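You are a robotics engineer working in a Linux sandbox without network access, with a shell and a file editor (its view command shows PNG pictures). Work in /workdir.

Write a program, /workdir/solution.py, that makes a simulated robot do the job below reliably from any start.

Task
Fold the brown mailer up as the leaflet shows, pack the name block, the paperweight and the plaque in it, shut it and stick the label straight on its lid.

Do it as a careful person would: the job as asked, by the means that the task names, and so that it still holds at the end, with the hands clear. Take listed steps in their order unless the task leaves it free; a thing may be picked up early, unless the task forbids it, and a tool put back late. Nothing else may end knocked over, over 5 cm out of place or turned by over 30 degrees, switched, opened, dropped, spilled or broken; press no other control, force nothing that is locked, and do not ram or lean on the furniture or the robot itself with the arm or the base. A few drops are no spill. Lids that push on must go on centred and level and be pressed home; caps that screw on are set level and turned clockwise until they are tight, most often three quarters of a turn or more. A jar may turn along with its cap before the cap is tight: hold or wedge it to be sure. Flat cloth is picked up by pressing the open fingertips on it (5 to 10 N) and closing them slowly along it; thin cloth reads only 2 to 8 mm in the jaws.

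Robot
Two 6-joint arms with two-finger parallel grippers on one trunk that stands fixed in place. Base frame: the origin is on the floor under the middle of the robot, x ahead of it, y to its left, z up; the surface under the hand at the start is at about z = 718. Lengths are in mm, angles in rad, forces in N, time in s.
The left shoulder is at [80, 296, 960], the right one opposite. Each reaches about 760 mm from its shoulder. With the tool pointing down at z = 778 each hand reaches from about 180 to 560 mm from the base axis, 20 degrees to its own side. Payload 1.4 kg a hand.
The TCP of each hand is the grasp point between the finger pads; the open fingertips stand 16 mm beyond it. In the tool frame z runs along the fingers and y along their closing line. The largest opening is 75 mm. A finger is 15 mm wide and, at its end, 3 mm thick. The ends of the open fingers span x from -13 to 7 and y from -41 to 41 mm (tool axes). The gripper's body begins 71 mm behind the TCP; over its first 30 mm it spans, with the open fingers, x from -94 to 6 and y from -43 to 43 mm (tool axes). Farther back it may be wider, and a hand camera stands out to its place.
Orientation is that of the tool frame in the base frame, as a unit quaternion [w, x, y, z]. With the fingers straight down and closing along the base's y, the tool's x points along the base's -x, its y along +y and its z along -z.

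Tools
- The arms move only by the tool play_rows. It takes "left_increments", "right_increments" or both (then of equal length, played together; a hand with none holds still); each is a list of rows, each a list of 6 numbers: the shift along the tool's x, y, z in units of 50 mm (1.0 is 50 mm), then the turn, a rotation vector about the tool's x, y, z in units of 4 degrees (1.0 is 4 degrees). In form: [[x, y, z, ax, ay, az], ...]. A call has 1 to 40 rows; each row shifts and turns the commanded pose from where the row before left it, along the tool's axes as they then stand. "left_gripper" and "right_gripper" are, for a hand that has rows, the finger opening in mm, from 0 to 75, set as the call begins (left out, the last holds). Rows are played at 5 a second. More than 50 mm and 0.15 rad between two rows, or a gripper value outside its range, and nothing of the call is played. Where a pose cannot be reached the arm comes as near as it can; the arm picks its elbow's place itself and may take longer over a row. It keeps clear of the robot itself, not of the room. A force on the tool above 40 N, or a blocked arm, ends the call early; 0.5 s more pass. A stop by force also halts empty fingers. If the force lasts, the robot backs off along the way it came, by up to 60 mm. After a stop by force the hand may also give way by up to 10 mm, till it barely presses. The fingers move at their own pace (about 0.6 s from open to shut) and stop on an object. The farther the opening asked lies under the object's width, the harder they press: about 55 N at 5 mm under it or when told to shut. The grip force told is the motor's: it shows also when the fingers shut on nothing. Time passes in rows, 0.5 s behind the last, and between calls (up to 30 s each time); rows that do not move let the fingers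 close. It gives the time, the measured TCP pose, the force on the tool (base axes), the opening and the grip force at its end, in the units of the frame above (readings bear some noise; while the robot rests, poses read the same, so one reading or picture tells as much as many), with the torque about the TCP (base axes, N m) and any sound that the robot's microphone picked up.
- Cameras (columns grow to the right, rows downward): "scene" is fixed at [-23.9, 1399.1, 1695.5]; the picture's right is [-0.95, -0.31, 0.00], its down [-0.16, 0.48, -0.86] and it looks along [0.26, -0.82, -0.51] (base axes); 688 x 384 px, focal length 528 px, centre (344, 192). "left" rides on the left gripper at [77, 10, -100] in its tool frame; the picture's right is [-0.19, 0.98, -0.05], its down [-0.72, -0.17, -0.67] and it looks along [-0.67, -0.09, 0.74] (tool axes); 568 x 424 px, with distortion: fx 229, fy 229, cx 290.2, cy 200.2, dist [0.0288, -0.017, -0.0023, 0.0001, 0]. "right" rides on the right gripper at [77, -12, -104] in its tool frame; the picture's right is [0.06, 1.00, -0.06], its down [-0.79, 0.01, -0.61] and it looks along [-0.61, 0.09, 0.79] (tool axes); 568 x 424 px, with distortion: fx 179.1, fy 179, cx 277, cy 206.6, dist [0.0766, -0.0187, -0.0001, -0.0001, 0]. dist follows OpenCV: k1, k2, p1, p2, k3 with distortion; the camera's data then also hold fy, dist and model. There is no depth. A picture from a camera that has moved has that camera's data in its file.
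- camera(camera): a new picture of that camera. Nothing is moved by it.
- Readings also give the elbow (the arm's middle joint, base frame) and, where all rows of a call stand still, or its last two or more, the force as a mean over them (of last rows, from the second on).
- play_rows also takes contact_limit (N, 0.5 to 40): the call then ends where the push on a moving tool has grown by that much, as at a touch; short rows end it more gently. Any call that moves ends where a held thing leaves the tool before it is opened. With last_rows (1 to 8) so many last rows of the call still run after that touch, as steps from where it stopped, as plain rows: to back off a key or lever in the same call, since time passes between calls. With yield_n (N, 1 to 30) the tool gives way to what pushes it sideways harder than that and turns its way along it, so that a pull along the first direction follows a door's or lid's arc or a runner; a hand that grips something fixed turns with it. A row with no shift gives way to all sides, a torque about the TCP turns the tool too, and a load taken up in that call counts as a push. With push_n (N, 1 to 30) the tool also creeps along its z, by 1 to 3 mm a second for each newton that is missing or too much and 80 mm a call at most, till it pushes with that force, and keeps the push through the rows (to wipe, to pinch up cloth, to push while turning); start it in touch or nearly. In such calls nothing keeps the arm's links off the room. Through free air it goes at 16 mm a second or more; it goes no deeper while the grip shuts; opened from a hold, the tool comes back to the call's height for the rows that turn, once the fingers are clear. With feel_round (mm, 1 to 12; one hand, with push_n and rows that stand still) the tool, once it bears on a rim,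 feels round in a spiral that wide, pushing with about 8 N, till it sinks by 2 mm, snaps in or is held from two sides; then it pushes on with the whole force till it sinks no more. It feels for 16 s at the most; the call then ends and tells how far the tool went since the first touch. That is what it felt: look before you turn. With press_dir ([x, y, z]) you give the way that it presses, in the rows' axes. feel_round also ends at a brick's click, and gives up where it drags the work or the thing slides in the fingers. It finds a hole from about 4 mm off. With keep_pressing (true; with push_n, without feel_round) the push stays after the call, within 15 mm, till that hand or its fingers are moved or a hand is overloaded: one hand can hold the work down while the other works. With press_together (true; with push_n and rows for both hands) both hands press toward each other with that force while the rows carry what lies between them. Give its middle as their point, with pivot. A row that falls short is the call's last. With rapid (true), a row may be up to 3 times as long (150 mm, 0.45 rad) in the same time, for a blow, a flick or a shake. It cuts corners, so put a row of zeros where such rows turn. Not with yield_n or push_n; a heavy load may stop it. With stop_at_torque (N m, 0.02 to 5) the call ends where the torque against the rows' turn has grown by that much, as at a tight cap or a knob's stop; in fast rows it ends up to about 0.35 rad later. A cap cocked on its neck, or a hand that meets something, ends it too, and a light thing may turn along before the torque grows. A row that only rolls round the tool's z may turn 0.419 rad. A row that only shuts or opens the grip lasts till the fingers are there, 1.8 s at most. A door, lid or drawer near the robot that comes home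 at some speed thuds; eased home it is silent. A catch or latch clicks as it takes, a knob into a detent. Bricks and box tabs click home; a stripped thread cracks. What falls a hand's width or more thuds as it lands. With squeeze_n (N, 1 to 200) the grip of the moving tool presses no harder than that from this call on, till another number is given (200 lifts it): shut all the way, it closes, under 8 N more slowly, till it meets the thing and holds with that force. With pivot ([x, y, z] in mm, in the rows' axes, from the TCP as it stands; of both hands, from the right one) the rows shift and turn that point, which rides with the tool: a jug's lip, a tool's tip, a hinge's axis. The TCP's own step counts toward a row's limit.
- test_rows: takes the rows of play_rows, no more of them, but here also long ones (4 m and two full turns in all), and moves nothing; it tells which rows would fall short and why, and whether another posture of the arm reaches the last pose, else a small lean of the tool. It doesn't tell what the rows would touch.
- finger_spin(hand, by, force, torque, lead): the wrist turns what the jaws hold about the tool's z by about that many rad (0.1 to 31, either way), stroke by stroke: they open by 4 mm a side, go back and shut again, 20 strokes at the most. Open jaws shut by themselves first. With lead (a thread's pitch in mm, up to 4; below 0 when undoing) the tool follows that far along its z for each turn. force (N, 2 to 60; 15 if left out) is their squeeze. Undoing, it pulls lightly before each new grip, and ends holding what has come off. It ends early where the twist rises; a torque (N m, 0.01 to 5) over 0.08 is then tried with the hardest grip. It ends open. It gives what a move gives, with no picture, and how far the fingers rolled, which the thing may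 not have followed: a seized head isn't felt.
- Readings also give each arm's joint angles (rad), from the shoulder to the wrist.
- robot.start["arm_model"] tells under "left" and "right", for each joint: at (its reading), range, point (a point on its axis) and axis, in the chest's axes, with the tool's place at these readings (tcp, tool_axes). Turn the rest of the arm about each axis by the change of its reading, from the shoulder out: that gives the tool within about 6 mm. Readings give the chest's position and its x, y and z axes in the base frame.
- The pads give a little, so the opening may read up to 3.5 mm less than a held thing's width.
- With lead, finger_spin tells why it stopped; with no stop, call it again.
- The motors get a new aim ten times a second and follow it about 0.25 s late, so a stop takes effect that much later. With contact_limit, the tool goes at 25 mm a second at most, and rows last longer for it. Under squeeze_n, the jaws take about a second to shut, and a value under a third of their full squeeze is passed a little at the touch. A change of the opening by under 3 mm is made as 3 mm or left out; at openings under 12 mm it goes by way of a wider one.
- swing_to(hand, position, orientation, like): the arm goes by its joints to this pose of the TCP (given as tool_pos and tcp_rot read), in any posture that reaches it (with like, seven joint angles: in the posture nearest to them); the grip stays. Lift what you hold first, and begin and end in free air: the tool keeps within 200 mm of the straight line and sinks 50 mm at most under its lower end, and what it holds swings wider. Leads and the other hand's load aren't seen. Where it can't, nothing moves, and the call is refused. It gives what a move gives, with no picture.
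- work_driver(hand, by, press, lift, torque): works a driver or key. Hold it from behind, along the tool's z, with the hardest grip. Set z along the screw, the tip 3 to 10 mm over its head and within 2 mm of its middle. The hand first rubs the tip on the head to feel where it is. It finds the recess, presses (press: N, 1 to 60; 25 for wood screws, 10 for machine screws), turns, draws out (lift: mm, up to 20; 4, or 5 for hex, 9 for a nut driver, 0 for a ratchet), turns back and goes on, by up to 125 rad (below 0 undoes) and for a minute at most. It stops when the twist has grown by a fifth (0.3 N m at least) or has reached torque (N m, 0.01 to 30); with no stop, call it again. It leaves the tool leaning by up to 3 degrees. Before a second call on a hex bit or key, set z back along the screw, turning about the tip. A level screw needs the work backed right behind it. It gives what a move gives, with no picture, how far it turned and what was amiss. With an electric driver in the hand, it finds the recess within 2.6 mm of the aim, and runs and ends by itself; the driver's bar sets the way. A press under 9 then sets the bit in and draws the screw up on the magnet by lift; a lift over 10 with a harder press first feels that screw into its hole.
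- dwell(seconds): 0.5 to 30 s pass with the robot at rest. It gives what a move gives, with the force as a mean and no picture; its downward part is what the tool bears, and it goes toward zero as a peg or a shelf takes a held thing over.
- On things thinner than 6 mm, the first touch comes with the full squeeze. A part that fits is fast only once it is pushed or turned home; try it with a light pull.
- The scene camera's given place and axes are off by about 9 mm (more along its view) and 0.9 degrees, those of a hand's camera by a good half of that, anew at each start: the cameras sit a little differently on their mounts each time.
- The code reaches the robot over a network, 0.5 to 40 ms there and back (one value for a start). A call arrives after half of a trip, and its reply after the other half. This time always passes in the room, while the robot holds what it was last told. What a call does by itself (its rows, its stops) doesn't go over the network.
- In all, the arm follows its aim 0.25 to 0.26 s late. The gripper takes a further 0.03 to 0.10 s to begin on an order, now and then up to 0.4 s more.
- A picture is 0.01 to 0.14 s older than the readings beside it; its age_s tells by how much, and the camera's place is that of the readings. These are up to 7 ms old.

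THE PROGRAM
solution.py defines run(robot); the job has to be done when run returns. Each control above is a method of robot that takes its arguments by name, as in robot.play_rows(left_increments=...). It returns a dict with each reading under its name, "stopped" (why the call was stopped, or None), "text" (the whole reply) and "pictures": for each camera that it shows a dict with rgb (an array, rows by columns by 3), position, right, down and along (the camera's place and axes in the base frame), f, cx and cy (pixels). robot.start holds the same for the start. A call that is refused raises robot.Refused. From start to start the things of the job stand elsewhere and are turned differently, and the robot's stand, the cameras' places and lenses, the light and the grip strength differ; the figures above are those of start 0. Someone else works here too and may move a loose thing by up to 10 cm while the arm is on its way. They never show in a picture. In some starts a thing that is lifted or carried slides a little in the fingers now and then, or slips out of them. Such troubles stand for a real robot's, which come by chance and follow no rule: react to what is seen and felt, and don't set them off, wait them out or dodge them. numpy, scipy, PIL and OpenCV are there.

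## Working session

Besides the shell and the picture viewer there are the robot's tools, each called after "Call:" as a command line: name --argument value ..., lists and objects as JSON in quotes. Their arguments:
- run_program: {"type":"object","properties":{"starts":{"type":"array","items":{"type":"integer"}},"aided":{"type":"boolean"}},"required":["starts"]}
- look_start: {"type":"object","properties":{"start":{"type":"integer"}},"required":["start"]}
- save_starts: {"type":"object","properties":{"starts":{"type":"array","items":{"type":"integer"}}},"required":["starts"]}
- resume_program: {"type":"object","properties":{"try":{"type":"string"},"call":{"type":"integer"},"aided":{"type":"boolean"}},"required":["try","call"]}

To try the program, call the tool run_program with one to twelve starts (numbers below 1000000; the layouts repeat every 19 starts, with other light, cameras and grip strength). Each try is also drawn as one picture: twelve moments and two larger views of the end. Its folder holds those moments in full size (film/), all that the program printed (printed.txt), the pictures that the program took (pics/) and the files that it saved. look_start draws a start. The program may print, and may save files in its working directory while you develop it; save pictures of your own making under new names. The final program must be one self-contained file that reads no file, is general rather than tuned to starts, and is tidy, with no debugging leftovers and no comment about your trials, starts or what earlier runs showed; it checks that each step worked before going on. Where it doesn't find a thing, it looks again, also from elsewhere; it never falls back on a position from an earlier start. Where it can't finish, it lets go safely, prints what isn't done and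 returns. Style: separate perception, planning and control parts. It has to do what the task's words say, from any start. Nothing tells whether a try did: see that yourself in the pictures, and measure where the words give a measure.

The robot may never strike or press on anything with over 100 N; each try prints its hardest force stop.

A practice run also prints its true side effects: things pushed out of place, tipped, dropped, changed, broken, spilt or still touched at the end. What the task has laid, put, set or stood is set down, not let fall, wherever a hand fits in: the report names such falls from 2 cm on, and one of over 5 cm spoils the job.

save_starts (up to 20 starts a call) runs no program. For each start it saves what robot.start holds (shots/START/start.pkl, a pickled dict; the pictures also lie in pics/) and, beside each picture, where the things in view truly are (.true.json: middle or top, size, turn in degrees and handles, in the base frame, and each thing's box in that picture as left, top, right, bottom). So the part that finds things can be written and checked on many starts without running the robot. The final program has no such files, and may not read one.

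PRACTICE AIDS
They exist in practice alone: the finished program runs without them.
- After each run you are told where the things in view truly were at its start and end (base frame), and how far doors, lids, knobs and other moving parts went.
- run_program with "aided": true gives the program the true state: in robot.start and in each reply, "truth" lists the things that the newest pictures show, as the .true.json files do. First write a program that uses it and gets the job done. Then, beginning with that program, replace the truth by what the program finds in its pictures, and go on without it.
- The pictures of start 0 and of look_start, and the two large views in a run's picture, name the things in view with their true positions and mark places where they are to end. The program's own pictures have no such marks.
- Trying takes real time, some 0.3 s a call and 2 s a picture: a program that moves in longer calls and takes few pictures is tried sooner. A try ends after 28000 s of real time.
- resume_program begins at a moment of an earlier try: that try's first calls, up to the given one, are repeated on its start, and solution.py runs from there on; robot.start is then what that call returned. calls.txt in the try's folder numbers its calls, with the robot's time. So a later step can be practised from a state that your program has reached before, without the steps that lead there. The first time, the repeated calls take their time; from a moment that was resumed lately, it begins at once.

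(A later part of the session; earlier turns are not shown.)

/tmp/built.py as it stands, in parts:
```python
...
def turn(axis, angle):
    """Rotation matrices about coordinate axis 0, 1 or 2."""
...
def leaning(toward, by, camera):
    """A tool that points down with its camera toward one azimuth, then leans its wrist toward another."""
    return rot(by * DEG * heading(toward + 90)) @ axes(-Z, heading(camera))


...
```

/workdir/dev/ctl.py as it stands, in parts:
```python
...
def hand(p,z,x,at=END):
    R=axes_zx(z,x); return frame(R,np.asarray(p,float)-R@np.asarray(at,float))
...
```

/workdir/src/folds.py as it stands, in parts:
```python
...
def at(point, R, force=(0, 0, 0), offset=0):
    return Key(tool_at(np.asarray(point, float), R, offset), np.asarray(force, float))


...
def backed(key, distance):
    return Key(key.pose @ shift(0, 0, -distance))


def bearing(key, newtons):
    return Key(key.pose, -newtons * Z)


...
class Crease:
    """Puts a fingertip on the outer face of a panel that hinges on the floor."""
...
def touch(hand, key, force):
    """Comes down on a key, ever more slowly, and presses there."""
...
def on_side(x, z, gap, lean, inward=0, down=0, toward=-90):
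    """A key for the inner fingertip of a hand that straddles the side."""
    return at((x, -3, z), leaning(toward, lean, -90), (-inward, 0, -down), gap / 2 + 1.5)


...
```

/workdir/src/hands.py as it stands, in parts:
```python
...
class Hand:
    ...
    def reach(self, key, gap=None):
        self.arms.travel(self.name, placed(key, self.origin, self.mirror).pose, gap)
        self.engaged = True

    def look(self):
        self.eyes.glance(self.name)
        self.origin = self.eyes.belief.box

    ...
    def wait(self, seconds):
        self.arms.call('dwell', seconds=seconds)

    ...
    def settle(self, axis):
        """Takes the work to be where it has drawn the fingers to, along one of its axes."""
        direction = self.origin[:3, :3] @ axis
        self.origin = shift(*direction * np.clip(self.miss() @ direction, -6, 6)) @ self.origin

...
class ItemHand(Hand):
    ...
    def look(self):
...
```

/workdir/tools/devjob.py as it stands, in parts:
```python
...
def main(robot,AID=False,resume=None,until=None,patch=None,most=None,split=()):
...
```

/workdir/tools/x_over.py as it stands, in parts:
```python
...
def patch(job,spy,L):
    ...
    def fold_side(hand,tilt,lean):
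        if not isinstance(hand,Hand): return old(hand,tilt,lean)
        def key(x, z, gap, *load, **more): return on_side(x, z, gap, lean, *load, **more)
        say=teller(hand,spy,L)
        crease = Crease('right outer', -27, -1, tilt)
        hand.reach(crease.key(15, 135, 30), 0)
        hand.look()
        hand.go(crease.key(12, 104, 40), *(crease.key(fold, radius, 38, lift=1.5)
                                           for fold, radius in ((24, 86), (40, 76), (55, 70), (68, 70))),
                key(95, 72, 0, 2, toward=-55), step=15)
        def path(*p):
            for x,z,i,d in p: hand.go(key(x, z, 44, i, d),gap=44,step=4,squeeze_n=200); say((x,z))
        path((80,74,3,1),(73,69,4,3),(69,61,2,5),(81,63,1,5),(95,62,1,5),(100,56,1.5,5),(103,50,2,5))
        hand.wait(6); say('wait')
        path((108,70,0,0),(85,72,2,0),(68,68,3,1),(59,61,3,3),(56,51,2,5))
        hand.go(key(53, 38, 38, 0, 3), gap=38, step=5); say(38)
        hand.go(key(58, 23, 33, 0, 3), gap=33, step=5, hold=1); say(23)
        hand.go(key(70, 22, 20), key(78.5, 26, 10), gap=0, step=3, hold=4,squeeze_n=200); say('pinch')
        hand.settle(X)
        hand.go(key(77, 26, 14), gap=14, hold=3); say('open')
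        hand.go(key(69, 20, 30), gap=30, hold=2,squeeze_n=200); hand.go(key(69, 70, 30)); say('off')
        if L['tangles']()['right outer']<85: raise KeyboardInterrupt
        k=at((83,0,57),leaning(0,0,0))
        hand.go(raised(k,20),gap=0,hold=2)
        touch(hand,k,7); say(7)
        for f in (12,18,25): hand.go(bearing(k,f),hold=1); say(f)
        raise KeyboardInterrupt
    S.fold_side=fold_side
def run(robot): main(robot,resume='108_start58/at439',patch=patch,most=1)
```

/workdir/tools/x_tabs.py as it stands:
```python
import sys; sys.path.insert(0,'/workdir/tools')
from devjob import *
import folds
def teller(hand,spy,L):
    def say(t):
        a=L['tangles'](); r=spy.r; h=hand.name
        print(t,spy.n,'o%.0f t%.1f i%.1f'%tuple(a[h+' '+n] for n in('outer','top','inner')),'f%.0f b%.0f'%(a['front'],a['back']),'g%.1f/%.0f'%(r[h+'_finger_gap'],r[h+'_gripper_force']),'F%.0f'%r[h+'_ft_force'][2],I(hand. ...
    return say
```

```bash
cd /workdir && cat > solution.py <<'E'
import sys; sys.path.insert(0,'/workdir/tools')
from x_tabs import *
import steps as S
def patch(job,spy,L):
    old=folds.fold_side
    def fold_side(hand,tilt,lean):
        if not isinstance(hand,Hand): return old(hand,tilt,lean)
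        def key(x, z, gap, *load, **more): return on_side(x, z, gap, lean, *load, **more)
        say0=teller(hand,spy,L)
        def say(t): a=L['tangles'](); say0(f"{t} e{a[hand.name+' front ear']:.0f},{a[hand.name+' back ear']:.0f}")
        crease = Crease('right outer', -27, -1, tilt)
        hand.reach(crease.key(15, 135, 30), 0)
        hand.look()
        hand.go(crease.key(12, 104, 40), *(crease.key(fold, radius, 38, lift=1.5)
                                           for fold, radius in ((24, 86), (40, 76), (55, 70), (68, 70))),
                key(95, 72, 0, 2, toward=-55), step=15)
        for p in (((80,74,3,1),(73,69,4,3),(69,61,2,5)),((81,63,1,5),(96,62,1,5),(110,56,1,5),(111,46,1.5,5))):
            hand.go(*(key(x,z,0,i,d,toward=-55) for x,z,i,d in p),step=5); say('over')
        hand.wait(6)
        hand.go(key(115,75,0,toward=-55),key(140,70,0,toward=-55)); say('free')
        hand.go(backed(crease.key(25,50,42,72),25),gap=72,squeeze_n=200)
        hand.go(*(crease.key(fold, 48, 42, 72, lift=np.interp(fold, (50, 90), (0, 5))) for fold in np.linspace(30, 90, 6)), step=15); say('up')
        hand.go(crease.key(90, 48, 38, 44, lift=5), gap=44, hold=2); say('44')
        hand.go(key(44, 46, 44, 3, 4), step=8); say('46')
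        hand.go(key(53, 38, 38, 1, 3), gap=38, step=5); say(38)
        hand.go(key(58, 23, 33, 0, 3), gap=33, step=5, hold=1); say(23)
        hand.go(key(70, 22, 20), key(78.5, 26, 10), gap=0, step=3, hold=4,squeeze_n=200); say('pinch')
        hand.settle(X)
        def wedge(z,out,down,gap=13):
            R=turn(1,-np.arctan2(gap-9,55-z))@leaning(-90,lean,-90)
            return at((78,-3,z),R,(out,0,-down),gap/2+1.5)
        hand.go(wedge(24,0,2),gap=13,hold=3); say('open'); g=spy.r[hand.name+'_finger_gap']
        hand.go(wedge(24,3,4,g),wedge(10,3,4,g), step=1.5, hold=2); say('  stroke')
        hand.go(key(69, 20, 30), gap=30, hold=2,squeeze_n=200); hand.go(key(69, 70, 30)); say('off')
        hand.go(key(81.5, 68, 0), gap=0, hold=2); k=key(81.5, 56, 0)
        touch(hand, k, 7); say(7)
        for f in (12,18,25): hand.go(bearing(k,f),hold=1); say(f)
        raise KeyboardInterrupt
    S.fold_side=fold_side
def run(robot): main(robot,resume='108_start58/at439',patch=patch,most=1)
E
```

```text
(no output)
```

Call:
resume_program --try "108_start58" --call 439 --aided true

```text
start 58: the program ran to its end; ended at 1254 s after 57 calls; force stops 1, the hardest at 40 N; side effects: none; picture: runs/120_start58/film.png
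truly, at the start (base frame, mm): brown mailer middle [268.0, 51.0, 714.0], turned -99.0 degrees; name block middle [263.0, 327.0, 722.0], turned -121.0 degrees; brown mailer inside top [272.0, 50.0, 716.0], turned -99.0 degrees; paperweight middle [461.0, 191.0, 721.0], turned -138.0 degrees; plaque middle [355.0, 290.0, 721.0], turned -44.0 degrees; label middle [353.0, -410.0, 788.0], turned -89.0 degrees; brown mailer right outer wall middle [250.0, -64.0, 714.0], turned to -0.0 degrees (shut 90.0, open 0.0); brown mailer right wall top middle [246.0, -94.0, 714.0], turned to 0.0 degrees (shut 90.0, open 0.0); brown mailer right back ear middle [330.0, -68.0, 714.0], turned to 0.0 degrees (shut 90.0, open 0.0); brown mailer right inner wall middle [241.0, -124.0, 714.0], turned to 0.0 degrees (shut 90.0, open 0.0); brown mailer right front ear middle [173.0, -44.0, 714.0], turned to -0.0 degrees (shut 90.0, open 0.0); brown mailer back wall middle [348.0, 39.0, 714.0], turned to -0.0 degrees (shut 90.0, open 0.0); brown mailer front wall middle [188.0, 63.0, 714.0], turned to 0.0 degrees (shut 90.0, open 0.0); brown mailer left inner wall middle [295.0, 226.0, 714.0], turned to 0.0 degrees (shut 90.0, open 0.0); brown mailer left wall top middle [290.0, 196.0, 714.0], turned to 0.0 degrees (shut 90.0, open 0.0); brown mailer right lid wing middle [413.0, -69.0, 714.0], turned to 0.0 degrees (shut 90.0, open 0.0)
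truly, at the end (base frame, mm): brown mailer middle [432.0, 51.0, 714.0], turned -90.0 degrees; name block middle [263.0, 327.0, 722.0], turned -121.0 degrees; brown mailer inside top [436.0, 51.0, 716.0], turned -90.0 degrees; paperweight middle [437.0, 427.0, 721.0], turned -142.0 degrees; plaque middle [355.0, 290.0, 721.0], turned -44.0 degrees; label middle [353.0, -410.0, 788.0], turned -89.0 degrees; label feeder middle [396.0, -409.0, 750.0], turned -89.0 degrees; brown mailer left inner wall middle [431.0, 216.0, 758.0], turned to 1.1 degrees (shut 90.0, open 0.0); brown mailer left wall top middle [431.0, 192.0, 740.0], turned to 11.2 degrees (shut 90.0, open 0.0); brown mailer left front ear middle [398.0, 136.0, 743.0], turned to 89.0 degrees (shut 90.0, open 0.0); brown mailer left lid wing middle [520.0, 148.0, 813.0], turned to 0.0 degrees (shut 90.0, open 0.0); brown mailer left outer wall middle [431.0, 164.0, 726.0], turned to 25.5 degrees (shut 90.0, open 0.0); brown mailer left back ear middle [465.0, 137.0, 743.0], turned to 86.8 degrees (shut 90.0, open 0.0); brown mailer front wall middle [374.0, 51.0, 741.0], turned to 82.1 degrees (shut 90.0, open 0.0); brown mailer right wall top middle [432.0, -34.0, 770.0], turned to 77.3 degrees (shut 90.0, open 0.0); brown mailer tuck flap middle [561.0, 51.0, 876.0], turned to -1.3 degrees (shut 90.0, open 0.0)
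truly, parts that move: brown mailer right outer wall turns from 90 (shut) to 0 (open) degrees: -0 at the start, -0 to 91.5 on the way, 89.6 at the end; brown mailer right wall top turns from 90 (shut) to 0 (open) degrees: 0 at the start, 0 to 105.1 on the way, 77.3 at the end; brown mailer right back ear turns from 90 (shut) to 0 (open) degrees: 0 at the start, 0 to 98.3 on the way, 89.4 at the end; brown mailer right inner wall turns from 90 (shut) to 0 (open) degrees: 0 at the start, 0 to 114.8 on the way, 101.8 at the end; brown mailer right front ear turns from 90 (shut) to 0 (open) degrees: -0 at the start, -0 to 99.9 on the way, 89.7 at the end; brown mailer back wall turns from 90 (shut) to 0 (open) degrees: -0 at the start, -0 to 92.1 on the way, 82.7 at the end; brown mailer front wall turns from 90 (shut) to 0 (open) degrees: 0 at the start, 0 to 90 on the way, 82.1 at the end; brown mailer left inner wall turns from 90 (shut) to 0 (open) degrees: 0 at the start, 0 to 2.1 on the way, 1.1 at the end
over e100,98 464 o92 t67.3 i9.2 f82 b81 g0.0/39 F5 [-5,0,0] 
over e89,85 465 o33 t104.5 i8.3 f82 b81 g0.0/38 F4 [3,-1,-3] 
free e89,85 467 o43 t60.8 i1.5 f82 b81 g0.0/38 F0 [0,0,-1] 
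up e92,92 469 o91 t60.1 i1.2 f82 b81 g72.4/1 F0 [-6,0,3] 
44 e93,93 470 o91 t60.0 i1.2 f82 b81 g44.5/1 F2 [-6,0,4] 
46 e89,90 471 o88 t83.8 i27.6 f83 b82 g43.8/0 F12 [-3,-12,-2] 
38 e91,91 472 o89 t86.9 i41.1 f83 b83 g38.0/1 F4 [-4,-4,-3] 
23 e89,90 473 o88 t87.4 i58.5 f83 b83 g33.5/1 F2 [-4,0,0] 
pinch e90,90 477 o90 t68.2 i111.8 f83 b83 g8.5/51 F-5 [-3,1,-2] 
open e92,92 478 o91 t68.9 i105.3 f82 b83 g14.2/9 F2 [-4,-1,0] 
  stroke e90,90 482 o90 t73.0 i107.1 f82 b83 g14.4/2 F3 [-2,-1,-3] 
off e90,89 484 o90 t74.1 i104.9 f82 b83 g30.4/0 F-2 [1,-2,0] 
7 e90,89 487 o90 t75.6 i103.4 f82 b83 g0.0/35 F5 [-1,-1,-1] 
12 e90,89 488 o90 t75.9 i103.2 f82 b83 g0.0/36 F12 [-1,-3,-2] 
18 e90,89 489 o90 t76.6 i102.5 f82 b83 g0.0/36 F19 [1,-4,-4] 
25 e90,90 490 o90 t77.3 i101.7 f82 b83 g0.0/36 F24 [2,-7,-8]
```

```bash
cd /workdir && wc -l src/*.py && cat solution.py && cat tools/x_tabs.py
```

```text
    96 src/arm.py
   206 src/belief.py
   340 src/folds.py
   132 src/geometry.py
   281 src/hands.py
   189 src/job.py
    91 src/loads.py
   130 src/mailer.py
   143 src/motion.py
   258 src/planner.py
    56 src/route.py
   141 src/shape.py
   121 src/sight.py
   143 src/steps.py
   245 src/things.py
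  2572 total
import sys; sys.path.insert(0,'/workdir/tools')
from x_tabs import *
import steps as S
def patch(job,spy,L):
    old=folds.fold_side
    def fold_side(hand,tilt,lean):
        if not isinstance(hand,Hand): return old(hand,tilt,lean)
        def key(x, z, gap, *load, **more): return on_side(x, z, gap, lean, *load, **more)
        say0=teller(hand,spy,L)
        def say(t): a=L['tangles'](); say0(f"{t} e{a[hand.name+' front ear']:.0f},{a[hand.name+' back ear']:.0f}")
        crease = Crease('right outer', -27, -1, tilt)
        hand.reach(crease.key(15, 135, 30), 0)
        hand.look()
        hand.go(crease.key(12, 104, 40), *(crease.key(fold, radius, 38, lift=1.5)
                                           for fold, radius in ((24, 86), (40, 76), (55, 70), (68, 70))),
                key(95, 72, 0, 2, toward=-55), step=15)
        for p in (((80,74,3,1),(73,69,4,3),(69,61,2,5)),((81,63,1,5),(96,62,1,5),(110,56,1,5),(111,46,1.5,5))):
            hand.go(*(key(x,z,0,i,d,toward=-55) for x,z,i,d in p),step=5); say('over')
        hand.wait(6)
        hand.go(key(115,75,0,toward=-55),key(140,70,0,toward=-55)); say('free')
        hand.go(backed(crease.key(25,50,42,72),25),gap=72,squeeze_n=200)
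        hand.go(*(crease.key(fold, 48, 42, 72, lift=np.interp(fold, (50, 90), (0, 5))) for fold in np.linspace(30, 90, 6)), step=15); say('up')
        hand.go(crease.key(90, 48, 38, 44, lift=5), gap=44, hold=2); say('44')
        hand.go(key(44, 46, 44, 3, 4), step=8); say('46')
        hand.go(key(53, 38, 38, 1, 3), gap=38, step=5); say(38)
        hand.go(key(58, 23, 33, 0, 3), gap=33, step=5, hold=1); say(23)
        hand.go(key(70, 22, 20), key(78.5, 26, 10), gap=0, step=3, hold=4,squeeze_n=200); say('pinch')
        hand.settle(X)
        def wedge(z,out,down,gap=13):
            R=turn(1,-np.arctan2(gap-9,55-z))@leaning(-90,lean,-90)
            return at((78,-3,z),R,(out,0,-down),gap/2+1.5)
        hand.go(wedge(24,0,2),gap=13,hold=3); say('open'); g=spy.r[hand.name+'_finger_gap']
        hand.go(wedge(24,3,4,g),wedge(10,3,4,g), step=1.5, hold=2); say('  stroke')
        hand.go(key(69, 20, 30), gap=30, hold=2,squeeze_n=200); hand.go(key(69, 70, 30)); say('off')
        hand.go(key(81.5, 68, 0), gap=0, hold=2); k=key(81.5, 56, 0)
        touch(hand, k, 7); say(7)
        for f in (12,18,25): hand.go(bearing(k,f),hold=1); say(f)
        raise KeyboardInterrupt
    S.fold_side=fold_side
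def run(robot): main(robot,resume='108_start58/at439',patch=patch,most=1)
import sys; sys.path.insert(0,'/workdir/tools')
from devjob import *
import folds
def teller(hand,spy,L):
    def say(t):
        a=L['tangles'](); r=spy.r; h=hand.name
        print(t,spy.n,'o%.0f t%.1f i%.1f'%tuple(a[h+' '+n] for n in('outer','top','inner')),'f%.0f b%.0f'%(a['front'],a['back']),'g%.1f/%.0f'%(r[h+'_finger_gap'],r[h+'_gripper_force']),'F%.0f'%r[h+'_ft_force'][2],I(hand.origin[:3,:3].T@hand.miss()*[hand.mirror,1,1]),'CLICK'*hand.heard_click())
    return say
```

```bash
cd /workdir && cat src/folds.py
```

```text
from hands import *

# ======================================================================================================
# Control: what a hand does to the mailer, in the mailer's frame and for its right side
# ======================================================================================================

PRY_GAP, CREASE_TIME, FLAP = 40, 8, 32


def at(point, R, force=(0, 0, 0), offset=0):
    return Key(tool_at(np.asarray(point, float), R, offset), np.asarray(force, float))


def raised(key, height):
    return Key(shift(0, 0, height) @ key.pose)


def backed(key, distance):
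    return Key(key.pose @ shift(0, 0, -distance))


def bearing(key, newtons):
    return Key(key.pose, -newtons * Z)


def across(toward, lean, camera, tilt):
    """A tool that closes along an azimuth and leans that way, then tilts toward its camera (1: at the left)."""
    return leaning(toward, lean, toward + 90 * camera) @ turn(1, -tilt * DEG)


class Crease:
    """Puts a fingertip on the outer face of a panel that hinges on the floor."""

    def __init__(self, name, along, camera, tilt):
        self.outward, self.camera, self.tilt = PANELS[name].outward, camera, tilt
        self.origin = PANELS[name].hinge + along * abs(np.cross(Z, self.outward))

    def key(self, fold, radius, lean, gap=0, push=0, lift=0, down=0, above=0):
        out, normal = (np.cos(a * DEG) * self.outward + np.sin(a * DEG) * Z for a in (fold, fold + 90))
        R = across(np.arctan2(self.outward[1], self.outward[0]) / DEG, lean, self.camera, self.tilt)
        return at(self.origin + radius * out - HALF_CARD * normal + (above + self.tilt / 15) * Z, R,
                  lift * normal - push * out - down * Z, self.camera * (gap / 2 if gap else -2.5))


def touch(hand, key, force):
    """Comes down on a key, ever more slowly, and presses there."""
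    light = min(force, 7)
    hand.go(*(raised(key, height) for height in (12, 8, 6, 4, 2, 0)), bearing(key, light / 2), bearing(key, light),
            hold=1)
    hand.feel_height()
    hand.go(bearing(key, (light + force) / 2), bearing(key, force))


def pin(hand, point, R, force, gap=0):
    key = at((*point, HALF_CARD)[:3], R)
    hand.reach(raised(key, 30), gap)
    hand.look()
    touch(hand, key, force)


def grip_wall(hand, point, R, force):
    key = at(point, R)
    hand.reach(raised(key, 45), 32)
    hand.look()
    hand.go(key)
    hand.grip(40, 1, 14)
    hand.go(bearing(key, force))


def right_walls(hand, lean):
    """Pinches the ends of both ears and presses them down, which pulls the front and back wall upright."""
    if hand.angles['back'] < 77:
        def on_ear(fold, force=0):
            T = about(PANELS['back'].hinge, X, fold - 90) @ at((85, 17, 12), leaning(-90, 40, -90)).pose
            return Key(T, -force * Z)

        hand.reach(backed(on_ear(hand.angles['back']), 60), 24)
        hand.look()
        hand.go(on_ear(hand.angles['back']))
        hand.grip(20, 1, 9)
        hand.go(on_ear(84, 4), on_ear(93, 4), on_ear(95, 8), hold=10)
        hand.go(on_ear(93))
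        hand.go(gap=24, hold=2)
    else:
        hand.reach(at((85, 0, 68), leaning(-90, lean, -90)), 30)
        hand.look()
    key = at((85, 5, 8), leaning(-90, lean, -90))
    hand.go(raised(key, 9))
    hand.grip(22, 1, 9)
    hand.go(*(bearing(raised(key, height), force) for height, force in ((8, 5), (6, 9), (4, 13), (2, 13), (0, 13))))
    hand.wait(CREASE_TIME / 2)
    hand.go(key)
    hand.go(gap=24, hold=3)
    hand.go(raised(key, 62))


def pin_upright(hand, lean, *pinning):
    right_walls(hand, lean)
    pin(hand, *pinning)


def edge_height(hand, name):
    """How far the free edge of a panel stands off the table."""
    panel = PANELS[name]
    return apply(panel_frame(name, hand.angles), (panel.outline @ panel.outward[:2]).max() * panel.outward)[2]


def pry(hand, crease, radius, angle, leans, pushes, lift):
    """Lifts a flat panel by the friction of one fingertip on its cut edge, till a crease yields."""
    def key(fold=0, out=0, **load):
        return crease.key(fold, radius + out, np.interp(fold, (0, angle), leans), PRY_GAP, **load)

    def rising(folds):
        return [key(fold, -2, push=np.interp(fold, (0, angle), pushes), lift=np.interp(fold, (0, 15), (0, lift)))
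                for fold in folds]

    first = np.array([-1, 0, 1, 2, 4, 9]) / radius / DEG
    hand.reach(key(out=9, above=30), PRY_GAP)
    hand.look()
    for harder in (0, 2, 4):
        touch(hand, key(out=7), 7)
        hand.go(key(out=7, down=2), key(out=-1, push=4, down=3 + harder), key(out=-4, push=12, down=7 + harder),
                hold=1, braced=True)
        hand.go(key(out=-2, push=3, down=7), hold=1, braced=True)
        hand.go(key(out=-2, push=pushes[0], down=8 + harder), *rising(first), braced=True)
        if norm(hand.miss()) < 13:
            break
        hand.go(key(out=-2, above=10), braced=True)
    hand.go(*rising(np.linspace(first[-1], angle, 10)[1:]), braced=True)
    hand.go(key(angle), key(angle * .7), key(angle * .4), key(angle * .4, 14), braced=True)


def pry_front(hand, tilt):
    crease = Crease('front', 40, 1, tilt)
    if hand.angles['front'] < 5:
        pry(hand, crease, 54, 30, (7, 7), (12, 14), 4)
    pry(hand, crease, 54, 64, (18, 33), (9, 4), 3.5)


def push_over(hand, crease, start):
    """Pushes a wall over, far enough to spring back to upright, and holds it there while its crease sets."""
    def key(fold, lift=0):
        return crease.key(fold, 45, np.interp(fold, (70, 140), (52, 40)), lift=lift)

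    hand.go(*(key(fold, np.interp(fold, (40, 140), (3.5, 6.5)))
              for fold in (*np.linspace(start, 130, 11), 136, 141, 145, 148, 150, 152)))
    hand.wait(2 * CREASE_TIME)
    hand.go(*map(key, range(145, 59, -20)), crease.key(40, 70, 52))


def fold_front(hand, tilt):
    crease, rest = Crease('front', 40, 1, tilt), hand.angles['front']
    hand.reach(crease.key(max(rest - 25, 0), 85, 50, above=25), 0)
    hand.look()
    hand.go(crease.key(max(rest - 12, 8), 62, 50))
    push_over(hand, crease, rest)


def fold_back(hand, tilt):
    """Lifts the lid's far edge, slips in under it, and pushes it up, each time from nearer to the floor.

    In the end the lid rests on the other hand, which bends it straight again."""
    def key(fold, radius, torque=0):
        return crease.key(fold, radius, 55, lift=torque / radius)

    crease, rest = Crease('back', 10, -1, tilt), hand.angles['back']
    if edge_height(hand, 'tuck') < 10:
        pry(hand, crease, 207, 34, (12, 14), (7.5, 10.5), 1.2)
        hand.go(crease.key(0, 224, 50, above=30), gap=0)
    else:
        hand.reach(crease.key(0, 224, 50, above=30), 0)
        hand.look()
    if rest < 20:
        hand.go(crease.key(0, 218, 50, above=12), crease.key(0, 213, 50, above=4),
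                crease.key(0, 203, 50, push=1, above=4), crease.key(2, 195, 50, push=3, above=4),
                crease.key(8, 182, 55, push=2))
        hand.go(*(key(fold, 178, 240) for fold in range(15, 86, 10)), step=20, hold=15)
        hand.go(key(60, 180), key(35, 180), key(12, 180))
    if rest < 45:
        hand.go(key(10, 125), *(key(fold, 118, 240) for fold in range(25, 106, 10)), step=20, hold=15)
        hand.go(key(75, 120), key(45, 120), key(20, 110))
    hand.go(key(30, 45), step=20)
    push_over(hand, crease, 45)
    hand.go(key(20, 130), key(15, 180))


def fold_ear(hand, end, R):
    name = f'right {end} ear'
    rest = min(hand.angles[name], 0)

    def key(fold, radius=36, off=5, load=0):
        T = panel_frame(name, {**hand.angles, name: fold})
        y = PANELS[end].outward[1] * np.interp(fold, (45, 90, 140), (80, 69, 62))
        return at(apply(T, (85 + radius, y, -off)), R, load * T[:3, 2])

    hand.reach(key(rest, 40, 18 - .8 * rest), 0)
    hand.look()
    hand.go(*(key(fold, load=min(2.5, (fold - rest) / 15)) for fold in (*np.arange(rest, 138, 15), 143)))
    hand.wait(CREASE_TIME)
    hand.go(*map(key, range(130, 39, -15)))


def raise_side(hand, tilt, lean):
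    crease = Crease('right outer', -27, -1, tilt)
    if edge_height(hand, 'right inner') < 12:
        pry(hand, crease, 116.5, 36, (12, 14), (8, 9), 1.5)
        hand.go(crease.key(0, 134, 38, above=40), gap=0)
    else:
        hand.reach(crease.key(0, 134, 38, above=40), 0)
        hand.look()
    hand.go(crease.key(0, 132, lean, above=15), crease.key(0, 127, lean, above=6),
            crease.key(0, 110, lean, push=1, above=6), crease.key(10, 100, lean, push=1),
            *(crease.key(fold, 100, lean, lift=1.5) for fold in (20, 35, 50, 65, 80)), hold=10)
    hand.go(*(crease.key(fold, 102, lean) for fold in (60, 40, 22)), crease.key(20, 135, 30))


def on_side(x, z, gap, lean, inward=0, down=0, toward=-90):
    """A key for the inner fingertip of a hand that straddles the side."""
    return at((x, -3, z), leaning(toward, lean, -90), (-inward, 0, -down), gap / 2 + 1.5)


def fold_side(hand, tilt, lean):
    """Stands the side up and rolls it over the ears with one finger, which keeps close to the creases."""
    def key(x, z, gap, *load, **more):
        return on_side(x, z, gap, lean, *load, **more)

    crease, rest = Crease('right outer', -27, -1, tilt), hand.angles['right outer']
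    if hand.angles['right top'] + hand.angles['right inner'] < 62:
        hand.reach(crease.key(15, 135, 30), 0)
        hand.look()
        hand.go(crease.key(12, 104, 40), *(crease.key(fold, radius, 38, lift=1.5)
                                           for fold, radius in ((24, 86), (40, 76), (55, 70), (68, 70))),
                key(95, 72, 0, 2, toward=-55), step=15)
        hand.go(key(80, 76, 44, 4, 1), key(68, 72, 44, 4, 3), key(60, 61, 44, 3, 4), key(56, 51, 44, 2, 5),
                gap=44, step=8, squeeze_n=200)
    else:
        hand.reach(backed(crease.key(max(rest - 20, 10), 50, 42, 72), 55), 72)
        hand.look()
        hand.go(*(crease.key(fold, 48, 42, 72, lift=np.interp(fold, (rest, 90), (0, 6)))
                  for fold in np.linspace(max(rest - 20, 10), 90, 6)), step=15)
        hand.go(crease.key(90, 48, 38, 44, lift=6), gap=44, hold=2, squeeze_n=200)
        hand.go(key(44, 46, 44, 4, 4), step=8)
    hand.go(key(53, 38, 38, 0, 3), gap=38, step=5)
    hand.expect(hand.miss()[2] < 7 and norm(hand.miss()) < 15, 'the side is caught on the ears')
    hand.go(key(58, 23, 33, 0, 3), gap=33, step=5, hold=1)
    set_tabs(hand, lean)


def set_tabs(hand, lean):
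    """A rising pinch takes the tabs across the floor, and a falling one strokes them into their slots."""
    def key(x, z, gap, down=0):
        return on_side(x, z, gap, lean, 0, down)

    hand.go(key(70, 22, 20), key(78.5, 26, 10), gap=0, step=3, hold=4, squeeze_n=20)
    hand.settle(X)
    for squeeze in (20, 26, 16):
        hand.go(key(78.5, 26, 10), gap=0, hold=4, squeeze_n=squeeze)
        hand.go(key(78.5, 22, 10, 1.3 * squeeze), step=2, hold=1)
        hand.go(key(76, 19, 15), gap=15, hold=3, squeeze_n=200)
        if hand.heard_click():
            break
        hand.go(key(76, 26, 15))
    hand.go(key(69, 20, 30), gap=30, hold=2)
    hand.go(key(69, 70, 30))
    hand.go(key(81.5, 68, 0), gap=0, hold=2)
    touch(hand, key(81.5, 56, 0), 25)
    hand.expect(hand.heard_click(), 'the tabs do not click home')


def bend_by_grip(hand, keys, back, time):
    """Takes a flap by its faces at the first key, bends it through the others, and eases it back."""
    hand.reach(backed(keys[0], 50), 30)
    hand.look()
    hand.go(keys[0])
    hand.grip(35, 1, 9)
    hand.go(*keys, hold=1)
    hand.wait(time)
    hand.go(*back)
    hand.go(gap=30, hold=2)
    hand.go(backed(back[-1], 50))


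def bend_wing(hand, slant):
    def key(fold):
        T = panel_frame('right wing', {**hand.angles, 'right wing': fold})
        return Key(T @ tool_at(np.array([101, 160.5, 0]), axes(-heading(90 - slant), X)))

    bend_by_grip(hand, [key(fold) for fold in np.linspace(hand.angles['right wing'], 100, 11)],
                 [key(fold) for fold in range(90, 54, -7)], 5)


def crimp_wing(hand, lean):
    """Straddles the lid from the side, which sweeps the wing in, and squeezes the two together."""
    def key(gap, inward=34, off=2, push=0):
        point = apply(panel_frame('lid', hand.angles), (77 - inward, 153.5, -off))
        return at(point, leaning(0, lean, 0), -push * X, -gap / 2)

    hand.reach(key(38, -48, 8), 38)
    hand.look()
    hand.go(*(key(38, inward, 7, 4) for inward in (-10, 10, 34)), step=12, hold=1)
    for gap in (24, 11 if hand.angles['right wing'] < 70 else 8):
        hand.go(key(gap), gap=gap, hold=3, squeeze_n=30)
    hand.wait(CREASE_TIME)
    hand.go(key(66, 34, 7), gap=66, hold=2)
    hand.go(key(66, -25, 7), step=15)


def bend_tuck(hand, slant):
    def key(lid, tuck, down=0):
        T = panel_frame('tuck', {**hand.angles, 'lid': lid, 'tuck': tuck})
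        return Key(T @ tool_at(np.array([45, 242, 0]), axes(-heading(90 - slant), X)), -down * Z)

    bend_by_grip(hand, [key(hand.angles['lid'], hand.angles['tuck']), key(-8, 45), key(-15, 85, 2), key(-28, 104, 3)],
                 [key(-22, 80), key(-16, 62)], CREASE_TIME)


def shut_lid(hand, tilt):
    """Presses the tuck flap down, pinches it against the lid, and so leads it in behind the front wall."""
    def on_flap(lid, tuck, gap, along=0, down=0):
        point = apply(panel_frame('tuck', {'back': 90, 'lid': lid, 'tuck': tuck}), (5, 212 + FLAP, -HALF_CARD))
        return at(point, across(-90, max(0, lid - 30), 1, tilt), -along * turn(0, lid * DEG) @ Z - down * Z,
                  gap / 2)

    def on_lid(lid, down):
        point = apply(panel_frame('lid', {'back': 90, 'lid': lid}), (5, 184, -HALF_CARD))
        return at(point, across(-90, 0, 1, tilt), -down * Z, -22)

    lid, tuck = hand.angles['back'] + hand.angles['lid'] - 90, hand.angles['tuck']
    hand.reach(raised(on_flap(lid, tuck, 52), 30), 52)
    hand.look()
    lid, tuck = hand.angles['back'] + hand.angles['lid'] - 90, hand.angles['tuck']
    pinched = max(lid + 6, 30)
    hand.go(raised(on_flap(lid, tuck, 52), 20), on_flap(lid, tuck, 52), on_flap(lid + 4, 90, 52, 6),
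            on_flap(max(lid + 4, 15), 108, 52, 7), on_flap(pinched - 2, 117, 52, 7), step=6)
    hand.go(on_flap(pinched, 118, 35, 4), gap=35, hold=3, squeeze_n=200)
    hand.go(*(on_flap(fold, 118, 35, 0, 2.5) for fold in np.linspace(pinched + 5, 71, 9)), step=8)
    hand.go(on_lid(75, 3), gap=44, hold=1)
    hand.go(on_lid(82, 3), on_lid(90, 3), on_lid(90, 8), step=6, hold=1)
    hand.expect(hand.miss()[2] < 8, 'the lid does not go down')
    hand.wait(CREASE_TIME)
```

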